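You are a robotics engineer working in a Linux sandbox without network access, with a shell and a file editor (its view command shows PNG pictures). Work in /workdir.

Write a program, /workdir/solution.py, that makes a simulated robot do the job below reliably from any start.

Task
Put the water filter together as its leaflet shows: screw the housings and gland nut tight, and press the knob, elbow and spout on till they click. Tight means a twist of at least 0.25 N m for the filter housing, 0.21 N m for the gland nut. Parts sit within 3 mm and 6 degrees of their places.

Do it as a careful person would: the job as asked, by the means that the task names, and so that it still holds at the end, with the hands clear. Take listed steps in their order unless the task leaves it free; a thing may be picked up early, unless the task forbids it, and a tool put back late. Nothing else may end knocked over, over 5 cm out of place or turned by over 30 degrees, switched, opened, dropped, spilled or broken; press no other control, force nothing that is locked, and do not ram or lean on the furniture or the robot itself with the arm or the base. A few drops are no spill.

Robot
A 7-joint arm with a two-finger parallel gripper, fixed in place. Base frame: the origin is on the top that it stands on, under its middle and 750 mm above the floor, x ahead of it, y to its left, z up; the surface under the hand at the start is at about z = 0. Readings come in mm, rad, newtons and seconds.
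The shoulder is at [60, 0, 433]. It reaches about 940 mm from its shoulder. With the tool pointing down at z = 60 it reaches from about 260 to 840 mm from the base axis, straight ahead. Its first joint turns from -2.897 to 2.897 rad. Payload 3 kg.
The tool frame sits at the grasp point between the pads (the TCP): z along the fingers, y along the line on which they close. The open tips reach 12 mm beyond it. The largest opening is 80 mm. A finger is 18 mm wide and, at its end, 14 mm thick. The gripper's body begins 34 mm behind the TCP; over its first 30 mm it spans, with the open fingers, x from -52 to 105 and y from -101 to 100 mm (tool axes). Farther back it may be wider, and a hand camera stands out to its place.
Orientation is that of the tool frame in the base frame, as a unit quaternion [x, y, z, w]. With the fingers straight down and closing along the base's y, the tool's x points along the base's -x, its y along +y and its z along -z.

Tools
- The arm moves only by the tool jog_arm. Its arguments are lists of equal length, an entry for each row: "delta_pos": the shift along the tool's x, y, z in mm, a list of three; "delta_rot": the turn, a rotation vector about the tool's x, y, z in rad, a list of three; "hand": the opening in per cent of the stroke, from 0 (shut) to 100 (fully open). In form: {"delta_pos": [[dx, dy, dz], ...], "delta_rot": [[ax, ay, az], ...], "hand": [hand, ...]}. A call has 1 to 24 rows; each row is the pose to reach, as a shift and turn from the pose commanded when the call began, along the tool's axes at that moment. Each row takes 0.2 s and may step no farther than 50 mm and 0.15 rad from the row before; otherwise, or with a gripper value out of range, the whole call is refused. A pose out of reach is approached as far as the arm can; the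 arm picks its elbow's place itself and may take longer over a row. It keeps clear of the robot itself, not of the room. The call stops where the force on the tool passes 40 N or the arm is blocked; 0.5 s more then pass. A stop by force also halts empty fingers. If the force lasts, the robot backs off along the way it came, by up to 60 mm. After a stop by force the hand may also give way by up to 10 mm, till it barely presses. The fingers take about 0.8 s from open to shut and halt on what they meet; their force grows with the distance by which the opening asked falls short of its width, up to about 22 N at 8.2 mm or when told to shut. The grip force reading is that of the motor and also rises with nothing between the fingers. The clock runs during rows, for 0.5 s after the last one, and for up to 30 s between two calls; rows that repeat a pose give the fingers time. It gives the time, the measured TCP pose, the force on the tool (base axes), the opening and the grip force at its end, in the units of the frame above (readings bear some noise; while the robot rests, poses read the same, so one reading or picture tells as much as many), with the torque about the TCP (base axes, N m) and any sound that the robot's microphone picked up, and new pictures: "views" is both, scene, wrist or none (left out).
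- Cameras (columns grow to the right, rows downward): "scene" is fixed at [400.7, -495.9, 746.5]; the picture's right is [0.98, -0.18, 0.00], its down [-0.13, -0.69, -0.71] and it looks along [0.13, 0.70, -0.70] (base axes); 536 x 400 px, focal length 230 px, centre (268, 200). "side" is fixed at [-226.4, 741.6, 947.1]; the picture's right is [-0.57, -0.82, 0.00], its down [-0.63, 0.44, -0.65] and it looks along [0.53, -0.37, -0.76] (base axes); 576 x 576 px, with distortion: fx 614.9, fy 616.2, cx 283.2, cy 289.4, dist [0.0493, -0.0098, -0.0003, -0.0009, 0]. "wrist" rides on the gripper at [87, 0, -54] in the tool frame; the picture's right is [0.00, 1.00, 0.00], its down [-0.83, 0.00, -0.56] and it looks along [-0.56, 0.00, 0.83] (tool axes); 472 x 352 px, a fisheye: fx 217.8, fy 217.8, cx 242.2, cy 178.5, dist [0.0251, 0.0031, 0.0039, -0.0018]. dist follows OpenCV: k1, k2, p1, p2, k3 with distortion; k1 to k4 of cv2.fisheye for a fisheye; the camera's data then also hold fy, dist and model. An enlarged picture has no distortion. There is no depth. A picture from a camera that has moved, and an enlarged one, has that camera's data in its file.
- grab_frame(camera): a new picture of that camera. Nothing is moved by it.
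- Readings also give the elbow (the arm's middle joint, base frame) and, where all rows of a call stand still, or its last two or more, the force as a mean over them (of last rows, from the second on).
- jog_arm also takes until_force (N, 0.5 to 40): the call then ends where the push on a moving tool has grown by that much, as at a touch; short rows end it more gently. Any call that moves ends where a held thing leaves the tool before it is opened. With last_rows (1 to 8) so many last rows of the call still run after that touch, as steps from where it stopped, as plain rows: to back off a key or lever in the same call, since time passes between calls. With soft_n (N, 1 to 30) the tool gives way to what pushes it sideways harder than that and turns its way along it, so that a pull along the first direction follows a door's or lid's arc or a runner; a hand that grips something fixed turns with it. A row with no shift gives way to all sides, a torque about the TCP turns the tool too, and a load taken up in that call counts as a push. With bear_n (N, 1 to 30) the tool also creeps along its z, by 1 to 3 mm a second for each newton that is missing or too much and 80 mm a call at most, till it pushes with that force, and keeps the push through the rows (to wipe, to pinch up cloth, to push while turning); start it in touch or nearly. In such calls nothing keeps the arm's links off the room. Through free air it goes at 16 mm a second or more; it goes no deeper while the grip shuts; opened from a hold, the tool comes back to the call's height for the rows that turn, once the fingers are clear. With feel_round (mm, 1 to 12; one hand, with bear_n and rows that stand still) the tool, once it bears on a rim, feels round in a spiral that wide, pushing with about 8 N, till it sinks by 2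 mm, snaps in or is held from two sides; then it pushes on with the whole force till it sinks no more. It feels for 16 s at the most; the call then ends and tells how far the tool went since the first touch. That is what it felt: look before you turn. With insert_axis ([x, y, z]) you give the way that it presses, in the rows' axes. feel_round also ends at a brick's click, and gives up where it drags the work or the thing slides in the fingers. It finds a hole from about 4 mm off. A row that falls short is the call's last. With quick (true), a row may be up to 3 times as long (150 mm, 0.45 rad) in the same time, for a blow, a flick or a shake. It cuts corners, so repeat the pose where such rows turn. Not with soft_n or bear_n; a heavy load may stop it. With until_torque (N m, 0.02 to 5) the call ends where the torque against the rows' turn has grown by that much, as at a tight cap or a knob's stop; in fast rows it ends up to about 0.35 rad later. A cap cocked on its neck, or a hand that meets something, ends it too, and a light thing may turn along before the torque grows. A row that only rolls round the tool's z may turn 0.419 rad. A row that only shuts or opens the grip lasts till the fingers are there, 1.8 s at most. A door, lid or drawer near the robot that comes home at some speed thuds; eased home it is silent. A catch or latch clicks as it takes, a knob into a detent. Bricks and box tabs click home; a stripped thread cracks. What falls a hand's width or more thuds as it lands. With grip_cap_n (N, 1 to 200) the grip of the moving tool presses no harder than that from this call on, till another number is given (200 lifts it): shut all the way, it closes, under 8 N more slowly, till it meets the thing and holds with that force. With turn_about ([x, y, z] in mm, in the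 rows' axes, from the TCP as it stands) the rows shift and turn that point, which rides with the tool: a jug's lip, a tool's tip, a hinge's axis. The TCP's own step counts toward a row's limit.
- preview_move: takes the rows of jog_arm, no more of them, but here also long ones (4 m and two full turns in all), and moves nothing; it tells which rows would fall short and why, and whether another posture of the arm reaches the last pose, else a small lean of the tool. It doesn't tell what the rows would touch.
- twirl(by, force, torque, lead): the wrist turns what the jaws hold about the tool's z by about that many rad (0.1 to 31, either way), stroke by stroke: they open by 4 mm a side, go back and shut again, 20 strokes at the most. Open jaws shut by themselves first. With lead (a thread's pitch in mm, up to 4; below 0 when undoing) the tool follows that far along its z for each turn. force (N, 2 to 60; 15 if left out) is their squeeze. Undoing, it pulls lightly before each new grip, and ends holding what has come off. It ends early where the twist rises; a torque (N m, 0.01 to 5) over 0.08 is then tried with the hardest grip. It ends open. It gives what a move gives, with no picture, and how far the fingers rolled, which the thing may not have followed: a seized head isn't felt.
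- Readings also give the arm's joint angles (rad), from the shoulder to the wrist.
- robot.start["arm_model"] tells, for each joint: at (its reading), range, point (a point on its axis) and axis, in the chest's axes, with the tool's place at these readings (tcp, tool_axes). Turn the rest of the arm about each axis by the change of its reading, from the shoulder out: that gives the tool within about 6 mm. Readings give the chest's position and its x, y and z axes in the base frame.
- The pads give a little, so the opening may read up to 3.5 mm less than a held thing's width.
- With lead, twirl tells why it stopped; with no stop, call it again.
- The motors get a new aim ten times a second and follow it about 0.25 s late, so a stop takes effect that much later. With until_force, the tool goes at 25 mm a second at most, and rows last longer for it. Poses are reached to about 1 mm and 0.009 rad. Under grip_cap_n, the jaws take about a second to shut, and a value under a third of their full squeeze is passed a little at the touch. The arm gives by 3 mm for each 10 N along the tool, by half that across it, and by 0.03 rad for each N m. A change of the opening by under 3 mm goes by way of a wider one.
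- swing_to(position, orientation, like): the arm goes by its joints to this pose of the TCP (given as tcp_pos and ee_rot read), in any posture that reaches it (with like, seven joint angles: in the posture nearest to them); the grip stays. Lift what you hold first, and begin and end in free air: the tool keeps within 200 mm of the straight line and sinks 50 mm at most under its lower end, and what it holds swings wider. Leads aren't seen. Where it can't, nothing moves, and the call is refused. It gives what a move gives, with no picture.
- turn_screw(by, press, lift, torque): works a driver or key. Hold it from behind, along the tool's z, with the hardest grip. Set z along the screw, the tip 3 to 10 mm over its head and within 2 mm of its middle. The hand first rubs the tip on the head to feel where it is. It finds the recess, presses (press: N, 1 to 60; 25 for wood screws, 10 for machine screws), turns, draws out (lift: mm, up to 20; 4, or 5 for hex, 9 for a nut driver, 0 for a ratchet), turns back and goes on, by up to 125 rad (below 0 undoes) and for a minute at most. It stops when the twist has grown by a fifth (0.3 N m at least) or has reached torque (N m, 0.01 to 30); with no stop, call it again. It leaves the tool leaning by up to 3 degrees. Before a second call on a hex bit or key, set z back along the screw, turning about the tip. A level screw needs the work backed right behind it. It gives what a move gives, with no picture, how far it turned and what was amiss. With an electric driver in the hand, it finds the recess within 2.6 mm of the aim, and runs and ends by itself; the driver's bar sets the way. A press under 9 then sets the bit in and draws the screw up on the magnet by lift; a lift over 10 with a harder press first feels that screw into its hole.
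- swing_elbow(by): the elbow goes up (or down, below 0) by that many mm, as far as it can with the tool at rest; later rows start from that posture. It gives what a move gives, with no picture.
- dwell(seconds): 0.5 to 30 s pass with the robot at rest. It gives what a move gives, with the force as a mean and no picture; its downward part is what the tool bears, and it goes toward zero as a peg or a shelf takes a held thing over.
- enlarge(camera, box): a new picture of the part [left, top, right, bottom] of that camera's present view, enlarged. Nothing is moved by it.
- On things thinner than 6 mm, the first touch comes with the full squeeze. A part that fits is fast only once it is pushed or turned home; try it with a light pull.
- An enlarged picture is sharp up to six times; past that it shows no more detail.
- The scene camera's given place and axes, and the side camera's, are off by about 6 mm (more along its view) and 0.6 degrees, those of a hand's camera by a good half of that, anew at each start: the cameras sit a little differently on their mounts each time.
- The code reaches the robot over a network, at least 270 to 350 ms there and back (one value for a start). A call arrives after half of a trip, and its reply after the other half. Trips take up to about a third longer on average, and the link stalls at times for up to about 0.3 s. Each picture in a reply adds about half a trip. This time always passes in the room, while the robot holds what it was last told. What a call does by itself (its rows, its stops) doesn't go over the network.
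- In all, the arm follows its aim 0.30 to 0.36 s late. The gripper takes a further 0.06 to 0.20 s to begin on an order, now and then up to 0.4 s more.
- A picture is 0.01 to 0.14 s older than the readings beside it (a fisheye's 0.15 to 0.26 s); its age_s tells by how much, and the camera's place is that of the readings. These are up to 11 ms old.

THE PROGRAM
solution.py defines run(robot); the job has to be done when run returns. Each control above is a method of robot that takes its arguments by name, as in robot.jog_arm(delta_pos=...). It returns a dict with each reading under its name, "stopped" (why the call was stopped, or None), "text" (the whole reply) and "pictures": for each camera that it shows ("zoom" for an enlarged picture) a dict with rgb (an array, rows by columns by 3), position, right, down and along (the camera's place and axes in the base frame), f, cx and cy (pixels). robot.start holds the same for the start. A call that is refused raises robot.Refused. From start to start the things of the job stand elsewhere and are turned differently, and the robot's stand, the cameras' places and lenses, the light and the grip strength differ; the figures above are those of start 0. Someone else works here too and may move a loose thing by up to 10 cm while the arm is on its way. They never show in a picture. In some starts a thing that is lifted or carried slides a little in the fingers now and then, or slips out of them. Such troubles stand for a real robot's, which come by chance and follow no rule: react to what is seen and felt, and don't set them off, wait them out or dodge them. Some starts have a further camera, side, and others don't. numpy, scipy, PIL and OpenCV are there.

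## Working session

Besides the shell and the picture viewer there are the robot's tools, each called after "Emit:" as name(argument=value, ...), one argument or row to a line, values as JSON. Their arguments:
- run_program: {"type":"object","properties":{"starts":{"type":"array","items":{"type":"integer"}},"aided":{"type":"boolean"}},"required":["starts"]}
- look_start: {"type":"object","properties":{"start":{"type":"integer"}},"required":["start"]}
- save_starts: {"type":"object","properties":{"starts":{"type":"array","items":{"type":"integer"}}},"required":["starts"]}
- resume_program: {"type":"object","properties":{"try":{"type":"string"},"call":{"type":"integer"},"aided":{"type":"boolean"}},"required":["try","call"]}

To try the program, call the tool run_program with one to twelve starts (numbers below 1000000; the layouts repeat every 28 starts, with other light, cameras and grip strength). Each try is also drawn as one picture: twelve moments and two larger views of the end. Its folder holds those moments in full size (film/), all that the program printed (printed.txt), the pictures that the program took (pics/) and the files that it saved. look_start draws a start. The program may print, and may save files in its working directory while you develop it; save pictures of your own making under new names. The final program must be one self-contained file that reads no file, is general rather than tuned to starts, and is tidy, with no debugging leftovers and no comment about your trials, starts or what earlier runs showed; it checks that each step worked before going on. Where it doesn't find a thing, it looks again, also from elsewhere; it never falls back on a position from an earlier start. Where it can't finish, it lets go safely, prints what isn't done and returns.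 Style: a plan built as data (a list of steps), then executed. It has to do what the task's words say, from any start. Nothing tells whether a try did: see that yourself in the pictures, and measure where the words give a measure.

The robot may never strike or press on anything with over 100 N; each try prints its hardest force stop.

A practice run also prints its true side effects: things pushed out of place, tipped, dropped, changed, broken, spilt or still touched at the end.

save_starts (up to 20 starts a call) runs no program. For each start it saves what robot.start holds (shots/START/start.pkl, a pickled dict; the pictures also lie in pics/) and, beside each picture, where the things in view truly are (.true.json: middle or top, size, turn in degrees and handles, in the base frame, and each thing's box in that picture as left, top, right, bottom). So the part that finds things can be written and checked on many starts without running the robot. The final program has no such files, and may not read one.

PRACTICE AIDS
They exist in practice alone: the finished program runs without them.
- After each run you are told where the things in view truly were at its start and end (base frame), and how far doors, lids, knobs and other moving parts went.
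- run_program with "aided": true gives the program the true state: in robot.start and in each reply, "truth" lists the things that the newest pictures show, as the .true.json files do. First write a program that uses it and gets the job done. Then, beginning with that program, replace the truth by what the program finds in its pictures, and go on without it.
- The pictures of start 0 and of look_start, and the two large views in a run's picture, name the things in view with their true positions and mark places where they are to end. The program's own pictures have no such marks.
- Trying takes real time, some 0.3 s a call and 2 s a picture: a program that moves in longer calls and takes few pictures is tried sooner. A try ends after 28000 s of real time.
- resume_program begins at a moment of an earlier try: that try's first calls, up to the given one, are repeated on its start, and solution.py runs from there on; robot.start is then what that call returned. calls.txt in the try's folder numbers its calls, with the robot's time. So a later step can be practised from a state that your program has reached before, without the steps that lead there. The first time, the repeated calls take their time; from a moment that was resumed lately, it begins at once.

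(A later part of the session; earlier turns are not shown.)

```bash
cd /workdir && wc -l src/* && cat build.sh
```

```text
  176 src/10_geometry.py
  140 src/20_kinematics.py
   71 src/25_outline.py
  171 src/30_parts.py
   68 src/40_arm.py
  207 src/45_vision.py
   97 src/47_room.py
  163 src/50_planner.py
  146 src/60_scout.py
  119 src/70_grips.py
  276 src/80_fitter.py
   78 src/90_plan.py
 1712 total
#!/bin/bash
# build.sh            -> final solution.py
# build.sh dev/a.py.. -> src + logging proxy + given dev files
cd /workdir
if [ $# -eq 0 ]; then cat src/[0-9]*.py > solution.py; else cat src/[0-9]*.py dev/logproxy.py "$@" > solution.py; fi
cp solution.py tmp/s.py
python3 -c "import sys; sys.path.insert(0,'tmp'); import s" && wc -l solution.py
```

```bash
cd /workdir && cat src/10_geometry* src/20_kinematics* src/30_parts* src/40_arm*
```

```text
"""Assemble the water filter as its leaflet shows.

Lengths are in mm and angles in rad. Poses are 4x4 matrices in the robot's base frame.
The hand camera finds the filter base, is calibrated on it, and then finds every part by
fitting the part's outline to the picture. Grips and arm postures are chosen against a
model of the room, and each part is checked by feel and by sight once it is on.
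"""
import heapq
import math
from dataclasses import dataclass, field, replace

import cv2
import numpy as np
from scipy.spatial.transform import Rotation

X, Y, Z = np.eye(3)
DEG = math.pi / 180


class Trouble(Exception):
    """An action did not work; the step may be tried again."""


# ---------------------------------------------------------------- poses and solids

def unit(v):
    v = np.asarray(v, float)
    return v / (np.linalg.norm(v, axis=-1, keepdims=True) + 1e-12)


def shift(*v):
    """A translation, given as x, y, z or as an array of vectors."""
    v = np.asarray(v[0] if len(v) == 1 else v, float)
    T = np.tile(np.eye(4), v.shape[:-1] + (1, 1))
    T[..., :3, 3] = v
    return T


def turn(axis, angle=1.0):
    """A rotation about an axis; either may be an array of them."""
    v = np.asarray(axis, float) * np.asarray(angle, float)[..., None]
    T = shift(np.zeros(v.shape))
    T[..., :3, :3] = Rotation.from_rotvec(v.reshape(-1, 3)).as_matrix().reshape(v.shape + (3,))
    return T


def inverse(T):
    out = shift(-np.einsum("...ji,...j->...i", T[..., :3, :3], T[..., :3, 3]))
    out[..., :3, :3] = np.swapaxes(T[..., :3, :3], -1, -2)
    return out


def apply(T, points):
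    return np.asarray(points, float) @ np.swapaxes(T[..., :3, :3], -1, -2) + (
        T[..., None, :3, 3] if np.ndim(points) > 1 else T[..., :3, 3])


def rotvec(T):
    return Rotation.from_matrix(T[..., :3, :3]).as_rotvec()


def heading(v):
    return math.atan2(v[1], v[0])


def wrap(angle):
    return (angle + math.pi) % math.tau - math.pi


def between(u, v):
    return math.acos(np.clip(unit(u) @ unit(v), -1, 1))


def aligning(u, v):
    """The smallest rotation that takes direction u to direction v."""
    axis = np.cross(u, v)
    if np.linalg.norm(axis) < 1e-9:
        axis = np.cross(u, X if abs(unit(u)[0]) < 0.9 else Y)
    return turn(unit(axis), between(u, v))


def about(point, rotation):
    return shift(point) @ rotation @ shift(-np.asarray(point, float))


def blend(A, B, shares):
    """Poses on the straight way from A to B."""
    shares = np.asarray(shares, float)
    T = A @ turn(rotvec(inverse(A) @ B), shares)
    T[..., :3, 3] = A[:3, 3] + shares[..., None] * (B[:3, 3] - A[:3, 3])
    return T


def apart(A, B, lever=100.0):
    """How far poses are from one another, a turn counting as at the end of a lever."""
    step = inverse(A) @ B
    return np.hypot(np.linalg.norm(step[..., :3, 3], axis=-1), lever * np.linalg.norm(rotvec(step), axis=-1))


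@dataclass
class Solid:
    """A box, or a cylinder along its z, given by the pose of its middle and its half sizes."""
    pose: np.ndarray
    half: np.ndarray
    round: bool = False
    colour: str = None
    rims: bool = True
    bevel: float = 0.0

    def moved(self, T):
        return replace(self, pose=T @ self.pose)

    def distance(self, points):
        local = np.abs((points - self.pose[:3, 3]) @ self.pose[:3, :3])
        if self.round:
            a, b = np.hypot(local[..., 0], local[..., 1]) - self.half[0], local[..., 2] - self.half[2]
            return np.hypot(np.maximum(a, 0), np.maximum(b, 0)) + np.minimum(np.maximum(a, b), 0)
        a, b, c = np.moveaxis(local - self.half, -1, 0)
        outside = np.sqrt(np.maximum(a, 0) ** 2 + np.maximum(b, 0) ** 2 + np.maximum(c, 0) ** 2)
        return outside + np.minimum(np.maximum(np.maximum(a, b), c), 0)

    def blocks(self, points, eye, shrink):
        p = (points - self.pose[:3, 3]) @ self.pose[:3, :3]
        d = (eye - points) @ self.pose[:3, :3] + 1e-9
        half = np.maximum(self.half - shrink - 0.3 * self.bevel, 1e-3)
        t0, t1 = (-half - p) / d, (half - p) / d
        enter, leave = np.minimum(t0, t1).max(-1), np.maximum(t0, t1).min(-1)
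        if self.round:
            a, b = (d[..., :2] ** 2).sum(-1), (p[..., :2] * d[..., :2]).sum(-1)
            root = np.sqrt(np.maximum(b * b - a * ((p[..., :2] ** 2).sum(-1) - half[0] ** 2), 0))
            enter, leave = np.maximum(enter, (-b - root) / a), np.minimum(leave, (root - b) / a)
        return np.maximum(enter, 0) < np.minimum(leave, 1)


def box(x, y, z, colour=None, bevel=0.0):
    low, high = np.array([x, y, z], float).T
    return Solid(shift((low + high) / 2), (high - low) / 2, False, colour, bevel=bevel)


def rod(a, b, radius, colour=None, rims=True):
    a, b = np.array(a, float), np.array(b, float)
    half = np.array([radius, radius, np.linalg.norm(b - a) / 2])
    return Solid(shift((a + b) / 2) @ aligning(Z, b - a), half, True, colour, rims)


def post(z0, z1, radius, colour=None, at=(0, 0)):
    return rod((*at, z0), (*at, z1), radius, colour)


def disc(z, radius, colour=None, at=(0, 0)):
    return post(z, z + 0.01, radius, colour, at)


def hidden(points, eye, solids, shrink=0.3):
    """Whether any of the solids stands between each point and the eye."""
    found = np.zeros(points.shape[:-1], bool)
    for solid in solids:
        if solid.half[2] > 0.1:
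            found |= solid.blocks(points, eye, shrink)
    return found


def gaps(centres, radii, solids, enough=50.0):
    """The gaps (n, solids) between sets of spheres (n, k, 3) and the solids, counted up to `enough`."""
    found = np.full((len(centres), len(solids) + 1), enough)
    middle = centres.mean(1)
    spread = (np.linalg.norm(centres - middle[:, None], axis=-1) + radii).max(-1) + enough
    for k, solid in enumerate(solids):
        near = solid.distance(middle) < spread
        if near.any():
            found[near, k] = np.minimum((solid.distance(centres[near]) - radii).min(-1), enough)
    return found


def clearance(centres, radii, solids):
    return gaps(centres, radii, solids).min(-1)

# ---------------------------------------------------------------- the robot's shape and joints

SHOULDER = np.array([60.0, 0.0, 433.0])
LINKS = [(0, 0, 0), (0, 0, -1), (0, 316, 1), (82.5, 0, 1), (-82.5, 384, -1), (0, 0, 1), (88, 0, 1)]
LOW = np.array([-2.862, -1.728, -2.862, 0.105, -2.862, -0.576, -3.648])
HIGH = np.array([2.862, 1.728, 2.862, 3.037, 2.862, 3.124, 2.077])
WRIST_TO_TCP = 207.0
STROKE = 80.0
DOWN = turn(Y, math.pi)
CAMERA = shift(87, 0, -53.6) @ turn(Y, -34.17 * DEG) @ turn(Z, math.pi / 2)

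STAND = [box((-200, 146), (-136, 211), (70, 100)), post(0, 70, 95), post(100, 1300, 30, at=(-160, 168)),
         post(100, 200, 72, at=(60, 0)), box((-95, 60), (-70, 70), (100, 185)), post(200, 433, 60, at=(60, 0))]

KEEP_OFF = 25.0       # the room that the controller keeps between the hand and the robot's own column

ARM_BALLS = np.array([  # link, centre in the link's frame, radius
    (1, 0, -75, 0, 58), (1, 0, -30, 0, 60), (1, 0, -35, -70, 56),
    (2, 0, 0, 30, 60), (2, 0, 0, 75, 58), (2, 0, -65, 35, 56), (2, 0, -120, 0, 58), (2, 0, -170, 0, 58),
    (3, 0, 0, -60, 56), (3, 0, 0, -105, 58), (3, 82, 60, 0, 54), (3, 82, 20, 0, 55), (3, 40, 25, -35, 55),
    (4, 0, 0, 20, 55), (4, 0, 0, 60, 54), (4, -82, 100, 0, 57), (4, -82, 60, 0, 55), (4, -40, 35, 25, 55),
    (5, 0, 30, 0, 50), (5, 0, 78, 0, 50), (5, 0, 0, -225, 57), (5, 0, 45, -180, 46), (5, 0, 72, -135, 35),
    (5, 0, 85, -95, 33), (5, 0, 92, -55, 35),
    (6, 0, 0, 5, 50), (6, 88, 35, 0, 46), (6, 88, 0, 0, 46), (6, 88, -22, 0, 45), (6, 45, 10, 5, 47)], float)
ARM_LINK = ARM_BALLS[:, 0].astype(int)

HAND_BALLS = np.array(
    [(0, y, -54, 20) for y in np.linspace(-81, 81, 9)]
    + [(0, y, z, 24) for y in np.linspace(-76, 78, 7) for z in (-72, -90)]
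    + [(x, y, -40, 6) for y in np.linspace(-92, 92, 13) for x in (-14, 14)]
    + [(-41, y, z, 12) for y in (-4, 4) for z in (-58, -70)]
    + [(-50, y, z, 3) for y in (-13, 13) for z in (-49, -64, -79)]
    + [(93, 0, -66, 15), (42, 0, -89, 9), (57, 0, -83, 9), (72, 0, -76, 9)]
    + [(x, y, z, 2) for x, z in ((76, -62), (97, -51), (109, -70), (91, -81)) for y in (-11, 11)]
    + [(0, 0, -138, 46), (-14, -64, -131, 24), (14, -64, -131, 24), (0, 90, -115, 15)]
    + [(33 * math.cos(a), 33 * math.sin(a), -121, 12) for a in np.arange(8) * math.tau / 8], float)
FINGER_BALLS = np.array(
    [(x, y, z, 2) for x in (-7, 7) for y in (2, 12) for z in (-4, 9.7)] + [(0, 7, 3, 7), (0, 2, 9.7, 2), (0, 12, 9.7, 2)]
    + [(x, 12.5, -15, 6.5) for x in (-4, 4)] + [(x, 18, -28, 7.5) for x in (-4, 4)], float)


def hand_balls(gap):
    """Spheres (x, y, z, radius) that fill the hand, in the tool frame, at this opening."""
    finger = FINGER_BALLS + (0, gap / 2, 0, 0)
    return np.concatenate([HAND_BALLS, finger, finger * (1, -1, 1, 1)])


def hand_solids(gap):
    """What of the hand can stand in its camera's way, in the tool frame."""
    finger = [box((-10, 10), (gap / 2, gap / 2 + 15), (-10, 12.5)), box((-12, 12), (gap / 2 + 3, gap / 2 + 26), (-36, -8))]
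    return [box((-24, 24), (-102, 102), (-100, -33))] + finger + [solid.moved(turn(Z, math.pi)) for solid in finger]


def spin(angle):
    c, s = np.cos(angle), np.sin(angle)
    R = np.zeros(np.shape(angle) + (3, 3))
    R[..., 0, 0], R[..., 0, 1], R[..., 1, 0], R[..., 1, 1], R[..., 2, 2] = c, -s, s, c, 1
    return R


def link_frames(q):
    """Poses of the seven links and of the tool, for joint readings (..., 7)."""
    angles = np.asarray(q, float) * (1, 1, 1, -1, 1, -1, 1) + (0, 0, 0, 0, 0, math.pi, 0)
    T, frames = shift(SHOULDER), []
    for i, (a, d, quarter) in enumerate(LINKS):
        joint = shift(np.zeros(angles.shape[:-1] + (3,)) + (a, 0, d))
        joint[..., :3, :3] = spin(angles[..., i])
        T = T @ LINK_TWIST[quarter] @ joint
        frames.append(T)
    return np.stack(frames + [T @ FLANGE], -3)


LINK_TWIST = {quarter: turn(X, quarter * math.pi / 2) for quarter in (-1, 0, 1)}
FLANGE = shift(0, 0, WRIST_TO_TCP) @ turn(Z, math.pi)


def postures(T, count=48):
    """All joint settings that reach the tool poses T (n, 4, 4), and the index of the pose for each."""
    q7 = np.linspace(LOW[6] + 0.06, HIGH[6] - 0.06, count) + np.zeros((len(T), 1))
    tip = LINK_TWIST[1][:3, :3]
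    R7 = (T[:, :3, :3] * (-1, -1, 1))[:, None]
    R6 = R7 @ spin(-q7) @ tip.T
    wrist = T[:, None, :3, 3] - WRIST_TO_TCP * R7[..., 2] - 88 * R6[..., 0]
    back = np.einsum("...ji,...j->...i", R6, SHOULDER - wrist)
    upper, fore = math.hypot(316, 82.5), math.hypot(384, 82.5)
    cos4 = (upper ** 2 + fore ** 2 - (back ** 2).sum(-1)) / (2 * upper * fore)
    q4 = math.pi + math.atan2(82.5, 316) + math.atan2(82.5, 384) - np.arccos(np.clip(cos4, -1, 1))
    vx = 82.5 - 82.5 * np.cos(q4) + 316 * np.sin(q4)
    vy = -384 - 82.5 * np.sin(q4) - 316 * np.cos(q4)
    sin5 = back[..., 2] / vx
    solvable = (np.abs(cos4) < 1) & (np.abs(sin5) < 1)
    index = np.nonzero(solvable)[0]
    R6, back, q4, q7, vx, vy, sin5 = (a[solvable] for a in (R6, back, q4, q7, vx, vy, sin5))
    found = []
    for q5 in (np.arcsin(sin5), wrap(math.pi - np.arcsin(sin5))):
        bend = np.arctan2(vy, vx * np.cos(q5)) - np.arctan2(back[:, 1], back[:, 0])
        R3 = R6 @ spin(-bend) @ tip.T @ spin(-q5) @ tip @ spin(q4) @ tip.T
        q1, q2 = np.arctan2(R3[:, 1, 2], R3[:, 0, 2]), np.arccos(np.clip(R3[:, 2, 2], -1, 1))
        q3, q6 = np.arctan2(R3[:, 2, 1], -R3[:, 2, 0]), wrap(math.pi - bend - 1.3) + 1.3
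        found.append(np.stack([q1, q2, q3, q4, q5, q6, q7], -1))
        found.append(np.stack([wrap(q1 + math.pi), -q2, wrap(q3 + math.pi), q4, q5, q6, q7], -1))
    q, index = np.concatenate(found), np.tile(index, 4)
    allowed = (joint_room(q) > 0) & (np.abs(q[:, 2]) < 1.8)
    return q[allowed], index[allowed]


def joint_room(q):
    return np.minimum(q - LOW, HIGH - q).min(-1)


def follow(q, target):
    """The least change of the joints q (n, 7) that takes the tool to a nearby pose; NaN if none does."""
    q, lost = np.nan_to_num(q), np.isnan(q).any(-1)
    for _ in range(4):
        frames = link_frames(q)
        tool, axes = frames[:, 7], frames[:, :7, :3, 2] * np.array([1, 1, 1, -1, 1, -1, 1])[:, None]
        J = np.concatenate([np.cross(axes, tool[:, None, :3, 3] - frames[:, :7, :3, 3]) / 300, axes], -1)
        twist = np.cross(tool[:, :3, :3], target[..., :3, :3], axis=-2).sum(-1) / 2
        error = np.concatenate([(target[..., :3, 3] - tool[:, :3, 3]) / 300, twist], -1)
        q += (J @ np.linalg.solve(np.swapaxes(J, 1, 2) @ J + 1e-4 * np.eye(6), error[..., None]))[..., 0]
    q[lost | (np.abs(error).max(-1) > 0.003)] = np.nan
    return q


def arm_gaps(q, solids, balls):
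    """For joints q (n, 7): the arm's gaps to the solids, and the gap of arm and hand to the robot itself."""
    frames = link_frames(q)
    links = frames[:, ARM_LINK - 1]
    centres = np.einsum("nkij,kj->nki", links[..., :3, :3], ARM_BALLS[:, 1:4]) + links[..., :3, 3]
    radii = ARM_BALLS[:, 4]
    moving, near, far = ARM_LINK >= 3, ARM_LINK <= 2, ARM_LINK >= 5
    outer = np.concatenate([centres[:, far], apply(frames[:, 7], balls[:, :3])], 1)
    outer_radii = np.concatenate([radii[far], balls[:, 3]])
    own = np.minimum(clearance(centres[:, moving], radii[moving], STAND),
                     clearance(outer, outer_radii, STAND[2:]) - KEEP_OFF)
    for k in np.flatnonzero(near):
        apart = np.linalg.norm(outer - centres[:, k, None], axis=-1) - outer_radii - radii[k]
        own = np.minimum(own, apart.min(-1))
    return gaps(centres[:, moving], radii[moving], solids), own


# ---------------------------------------------------------------- the kit and the room

@dataclass
class Mark:
    """A round spot of colour that a thing shows, the points at which it may be centred, and what is around it."""
    colour: str
    radius: float
    points: list
    around: str = "wood"


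@dataclass
class Hold:
    """A way to hold a part: the tool's pose in the part's frame, the width held, and how awkward it is."""
    tool: np.ndarray
    width: float
    cost: float


@dataclass(eq=False)
class Kind:
    """A kind of thing, with its foot at the origin and z up, as it sits when it is on."""
    solids: list          # the room that it takes up
    shape: list           # its edges and colours
    marks: list
    rests: np.ndarray     # how it can rest on a level surface
    holds: list = ()
    symmetric: bool = True

    def __post_init__(self):
        self.outline = Outline(self.shape)
        self.balls = np.concatenate([fill(solid) for solid in self.solids])
        centres, radii = self.balls[:, :3], self.balls[:, 3:]
        self.middle = ((centres - radii).min(0) + (centres + radii).max(0)) / 2
        self.size = (np.linalg.norm(centres - self.middle, axis=-1) + radii[:, 0]).max()
        self.spins = headings(36 if self.symmetric else 1)
        self.holds = sorted((hold for hold in self.holds if self.clears_palm(hold)), key=lambda hold: hold.cost)

    def loaded(self, riders):
        """The same with other things on it, given as (kind, pose)."""
        return replace(self, shape=self.shape + [solid.moved(pose) for kind, pose in riders for solid in kind.shape])

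    def clears_palm(self, hold):
        return clearance(apply(hold.tool[None], HAND_BALLS[:, :3]), HAND_BALLS[:, 3], self.solids)[0] > 1


def holds(width, height, leans, cost=0.0, out=0.0, yaws=(0,), frame=np.eye(4)):
    """Holds that close square to the z axis of a frame of the part, and lean to either side of it (degrees).
    The TCP is `out` from the axis on the side of the lean, so that the tips clear the table under a lying part."""
    return [Hold(frame @ shift(0, 0, height) @ turn(Z, yaw * DEG) @ shift(side * out, 0, 0) @ turn(Y, side * lean * DEG) @ DOWN,
                 width, cost + lean / 10)
            for lean in leans for side in ((1, -1) if lean else (1,)) for yaw in yaws]


def fill(solid):
    """Spheres (x, y, z, radius) that roughly fill a solid."""
    radius, _, half = solid.half
    r = min(radius, half, 9.0)
    count = 1 if radius - r < 0.5 else 12
    ring = [((radius - r) * math.cos(a), (radius - r) * math.sin(a)) for a in np.arange(count) * math.tau / count]
    centres = [(x, y, z) for x, y in ring for z in np.linspace(r - half, half - r, int((half - r) / r + 1.9))]
    return np.column_stack([apply(solid.pose, centres), np.full(len(centres), r)])


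def on_axis(*heights):
    return np.outer(heights, Z)


def headings(count):
    return turn(Z, np.arange(count) * math.tau / count)


def lying(height, sides=(1,)):
    """Poses on the side, with the axis at that height, in all headings."""
    return np.concatenate([headings(20) @ shift(0, 0, height) @ turn(X, side * math.pi / 2) for side in sides])


def standing_or_lying(radius):
    return np.concatenate([headings(1), lying(radius)])


def cartridge(colour):
    return Kind([post(0, 85, 17.7)],
                [post(81, 85, 17.7, "grey"), post(4, 81, 16.8, colour), post(0, 4, 17.7), disc(85, 5.3)],
                [Mark("grey", 17, on_axis(85, 70)), Mark(colour, 16, on_axis(25, 43))], standing_or_lying(17.7),
                holds(33.6, 68, (0, 15, 30)) + holds(33.6, 68, (45, 60), 4) + holds(33.6, 43, (90,), 4))


def spout():
    arc = [(32.4 * (1 - math.cos(a)), 0, 115.85 + 32.4 * math.sin(a)) for a in np.linspace(0, math.pi, 13)]
    line = [(0, 0, 0), *arc, (64.8, 0, 87)]
    coarse = [line[0], *arc[::3], line[-1]]
    return Kind([rod(a, b, 5.5) for a, b in zip(coarse, coarse[1:])],
                [rod(a, b, 5, "chrome" if min(a[2], b[2]) > 120 else None, a is line[0]) for a, b in zip(line, line[1:])],
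                [Mark("chrome", 6, arc[::3])], lying(5, (-1, 1)),
                holds(10, 125, (0, 15, 30), yaws=(0, 180), frame=shift(1.5, 0, 0)) + holds(10, 75, (50, 65), 6, 10.3, (90, 270)), symmetric=False)


def elbow():
    solids = [post(16.5, 40, 8, "grey"), post(0, 16.5, 5, "grey"), rod((0, 0, 30.5), (22.6, 0, 30.5), 7.5, "grey"),
              rod((22.6, 0, 30.5), (25, 0, 30.5), 5.9, "blue")]
    over_all, level = shift(8.5, 0, 0), turn(Y, math.pi / 2)
    upright = holds(16, 33, (0, 15, 25, 35), yaws=(0, 180), frame=shift(2, 0, 0))
    slanting = holds(33, 32.3, (35, 45, 55), 4, 7.3, (90, 270), over_all)
    flat = [hold for width, height, cost, frame in ((33, 30.5, 0, over_all), (40, 0, 0, shift(0, 0, 20) @ level),
                                                    (10, 6, 2, np.eye(4)), (15, 18.5, 2, shift(0, 0, 30.5) @ level))
            for leans, out, more in (((90,), 5.2, 0), ((90,), 8.2, 4), ((65, 115), 7.2, 3))
            for hold in holds(width, height, leans, cost + more, out, (90, 270), frame)]
    return Kind(solids, solids, [Mark("grey", 10, [(3, 0, 28)])], lying(8, (-1, 1)), upright + slanting + flat, symmetric=False)


RING = Kind([post(0, 4, 27.5)], [post(0, 4, 27.5, "red"), disc(4, 22.5)], [Mark("red", 27, on_axis(4))], headings(1),
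            holds(55, 10.7, (0,)) + holds(55, 11.3, (15,), 1) + holds(55, 12.5, (30,), 1) + holds(55, 12.6, (0,), 5))
HOUSING = Kind([post(0, 116, 27.6), post(116, 120, 24)],
               [post(105, 115.6, 27.3, "blue"), disc(120, 23.5, "blue"), post(19, 105, 26.4), post(0, 19, 27.6, "blue")],
               [Mark("blue", 27, on_axis(120, 105, 90, 75, 60, 45, 30, 15))], standing_or_lying(27.6),
               holds(54.6, 104, (0, 15)) + holds(54.6, 106, (30, 45, 60), 4, 3) + holds(52.8, 60, (90,), 4))
SPINDLE = Kind([post(0, 18, 7), post(18, 44, 3.5)], [post(0, 18, 7, "brass"), post(18, 44, 3.5, "brass")],
               [Mark("brass", 7, on_axis(10, 18))], standing_or_lying(7),
               holds(7, 37, (0, 16, 30)) + holds(7, 38, (45, 60), 4, 8.5) + holds(14, 12, (90,), 4, 6.5))
NUT = Kind([post(0, 14, 15.5)], [disc(14, 15.3, "chrome"), post(0, 14, 15.3), disc(14, 4)],
           [Mark("chrome", 15, on_axis(13))], standing_or_lying(15.5),
           holds(30.6, 15, (0, 12, 20, 30)) + holds(30.6, 15, (42,), 2) + holds(30.6, 15, (50, 60), 4) + holds(30.6, 10, (50,), 6) + holds(30.6, 7, (90,), 4))
KNOB = Kind([post(0, 19, 14)], [post(0, 15.5, 14, "blue"), disc(19, 11.2, "blue")],
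            [Mark("blue", 14, on_axis(12))], standing_or_lying(14),
            holds(28, 15.5, (0, 16, 30)) + holds(28, 12, (45, 60), 4, 1.5) + holds(28, 9, (90,), 4))
ELBOW, SPOUT = elbow(), spout()

BASE_TOP = 32.0
BOSSES = [(-100.0, 0.0), (-18.0, 0.0), (64.0, 0.0)]
INLET, VALVE, OUTLET = (-162.0, 0.0), (140.0, -26.0), (140.0, 30.0)
BASE_SOLIDS = ([post(48.5, 64, 5.3, "blue", at) for at in BOSSES]
               + [post(32, 48, 9.75, "blue", INLET), box((-185, 185), (-55, 55), (0, BASE_TOP), "grey", 4),
                  post(32, 50.5, 10.7, "grey", VALVE), post(32, 50.5, 9.6, "grey", OUTLET)]
               + [post(32, 48.5, 22, "grey", at) for at in BOSSES])
BASE_SHAPE = ([post(48.5, 62, 5.3, "blue", at) for at in BOSSES] + BASE_SOLIDS[3:7] + [post(32, 47, 22, "grey", at) for at in BOSSES]
              + [disc(48, 5.3, at=INLET)])
BASE = Kind(BASE_SOLIDS, BASE_SHAPE, [Mark("blue", 5.3, [(*at, 56) for at in BOSSES[:2]], "grey")], headings(72), symmetric=False)

RING_STANDS, ELBOW_HOLDER, SPOUT_HOLDER = [(-80, -82), (0, -82), (80, -82)], (-60, 83), (75, 83)
BOARD_SOLIDS = [box((-115, 115), (-117.5, 117.5), (0, 10), "brown", 1), post(10, 26, 11, "brown", ELBOW_HOLDER),
                post(10, 18, 13.9, "brown", (-74, 3.5)), post(10, 44, 13, "brown", SPOUT_HOLDER)]
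BOARD = Kind(BOARD_SOLIDS + [post(10, 18, 27, at=at) for at in RING_STANDS],
             BOARD_SOLIDS + [disc(26, 5.3, at=ELBOW_HOLDER)],
             [Mark("red", 27, [(*at, 22) for at in RING_STANDS[:2]])], headings(72), symmetric=False)
HOLDERS = {RING: [shift(*at, 18) for at in RING_STANDS], SPOUT: [shift(*SPOUT_HOLDER, 10) @ turn(Z, math.pi)]}
FULL_BOARD = BOARD.loaded([(RING, pose) for pose in HOLDERS[RING]])

LEAFLET_FACE = shift(0, -96, 0) @ turn(X, -30 * DEG)
LEAFLET = Kind([box((-212, 212), (-2, 60), (0, 307)).moved(LEAFLET_FACE), box((-212, 212), (-96, 98), (0, 4))],
               [box((-210, 210), (0, 3), (0, 305), "grey").moved(LEAFLET_FACE)], [], headings(1), symmetric=False)
TABLE = box((-2000, 2000), (-2000, 2000), (-100, 0))
WALL = box((-2000, 2000), (420, 600), (0, 2000))


@dataclass(eq=False)
class Thing:
    name: str
    kind: Kind
    pose: np.ndarray = None
    score: float = 0.0    # how well the last pictures bore the pose out
    on: "Thing" = None    # what it has been put on, and moves with

    @property
    def middle(self):
        return apply(self.pose, self.kind.middle)

    def solids(self):
        return [] if self.pose is None else [solid.moved(self.pose) for solid in self.kind.solids]


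# ---------------------------------------------------------------- driving the arm

class Arm:
    """The robot's controls in terms of poses. `pose` is the measured one, `aim` the commanded one."""

    def __init__(self, robot):
        self.robot, self.opening, self.sounds = robot, STROKE, []
        self.read(robot.start)

    def listen(self, reply):
        self.sounds += [line for line in reply.get("text", "").splitlines() if line.startswith("heard")]

    def read(self, reply):
        self.listen(reply)
        self.pose = shift(reply["tcp_pos"])
        self.pose[:3, :3] = Rotation.from_quat(reply["ee_rot"]).as_matrix()
        self.aim = self.pose
        self.joints = np.array(reply["joint angles"], float)
        self.force, self.moment = np.array(reply["wrist_force"], float), np.array(reply["moment"], float)
        self.gap, self.stopped, self.text = reply["finger_gap"], reply.get("stopped") or "", reply.get("text", "")

    def jog(self, poses, openings=None, **options):
        """Pass through the poses, a row for each; tells whether all of them were run."""
        openings = np.minimum(openings or [self.opening] * len(poses), STROKE)
        for first in range(0, len(poses), 24):
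            origin, hands = self.aim, openings[first:first + 24]
            rows = inverse(origin) @ np.array(poses[first:first + 24])
            shifts, turns = rows[:, :3, 3].round(1), rotvec(rows).round(3)
            batch = origin @ shift(shifts) @ turn(turns)
            self.read(self.robot.jog_arm(delta_pos=shifts.tolist(), delta_rot=turns.tolist(),
                                         hand=(100 * hands / STROKE).tolist(), **options))
            self.opening = float(hands[-1])
            if self.stopped or "out of reach" in self.text:
                if "row's line" in self.text:
                    way = np.concatenate([blend(a, b, np.linspace(0, 1, 60)) for a, b in zip([origin, *batch], batch)])
                    self.aim = way[np.argmin(apart(way, self.pose))]
                return False
            if "bear_n" not in options:
                self.aim = batch[-1]
        return True

    def line(self, target, pace=25.0, rest=0, **options):
        """Go straight to a pose at `pace` mm a row, and rest there for some rows."""
        return self.jog(stride(self.aim, target, pace) + [target] * rest, **options)

    def fingers(self, opening):
        self.jog([self.aim], [opening])

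    def swing(self, joints):
        """Go to a posture along a straight line of the joints; tells whether it got there."""
        tool = link_frames(joints)[7]
        try:
            self.read(self.robot.swing_to(position=tool[:3, 3].tolist(), like=joints.tolist(),
                                          orientation=Rotation.from_matrix(tool[:3, :3]).as_quat().tolist()))
        except self.robot.Refused:
            return self.jog(stride(self.aim, self.pose) + list(rows_along(self.joints, [joints])))
        if not self.stopped:
            self.aim = tool
        return not self.stopped


def stride(start, goal, pace=25.0):
    """Rows on the straight way between two poses."""
    step = inverse(start) @ goal
    count = math.ceil(max(np.linalg.norm(step[:3, 3]) / pace, np.linalg.norm(rotvec(step)) / 0.12, 1))
    return list(blend(start, goal, np.arange(1, count + 1) / count))
```

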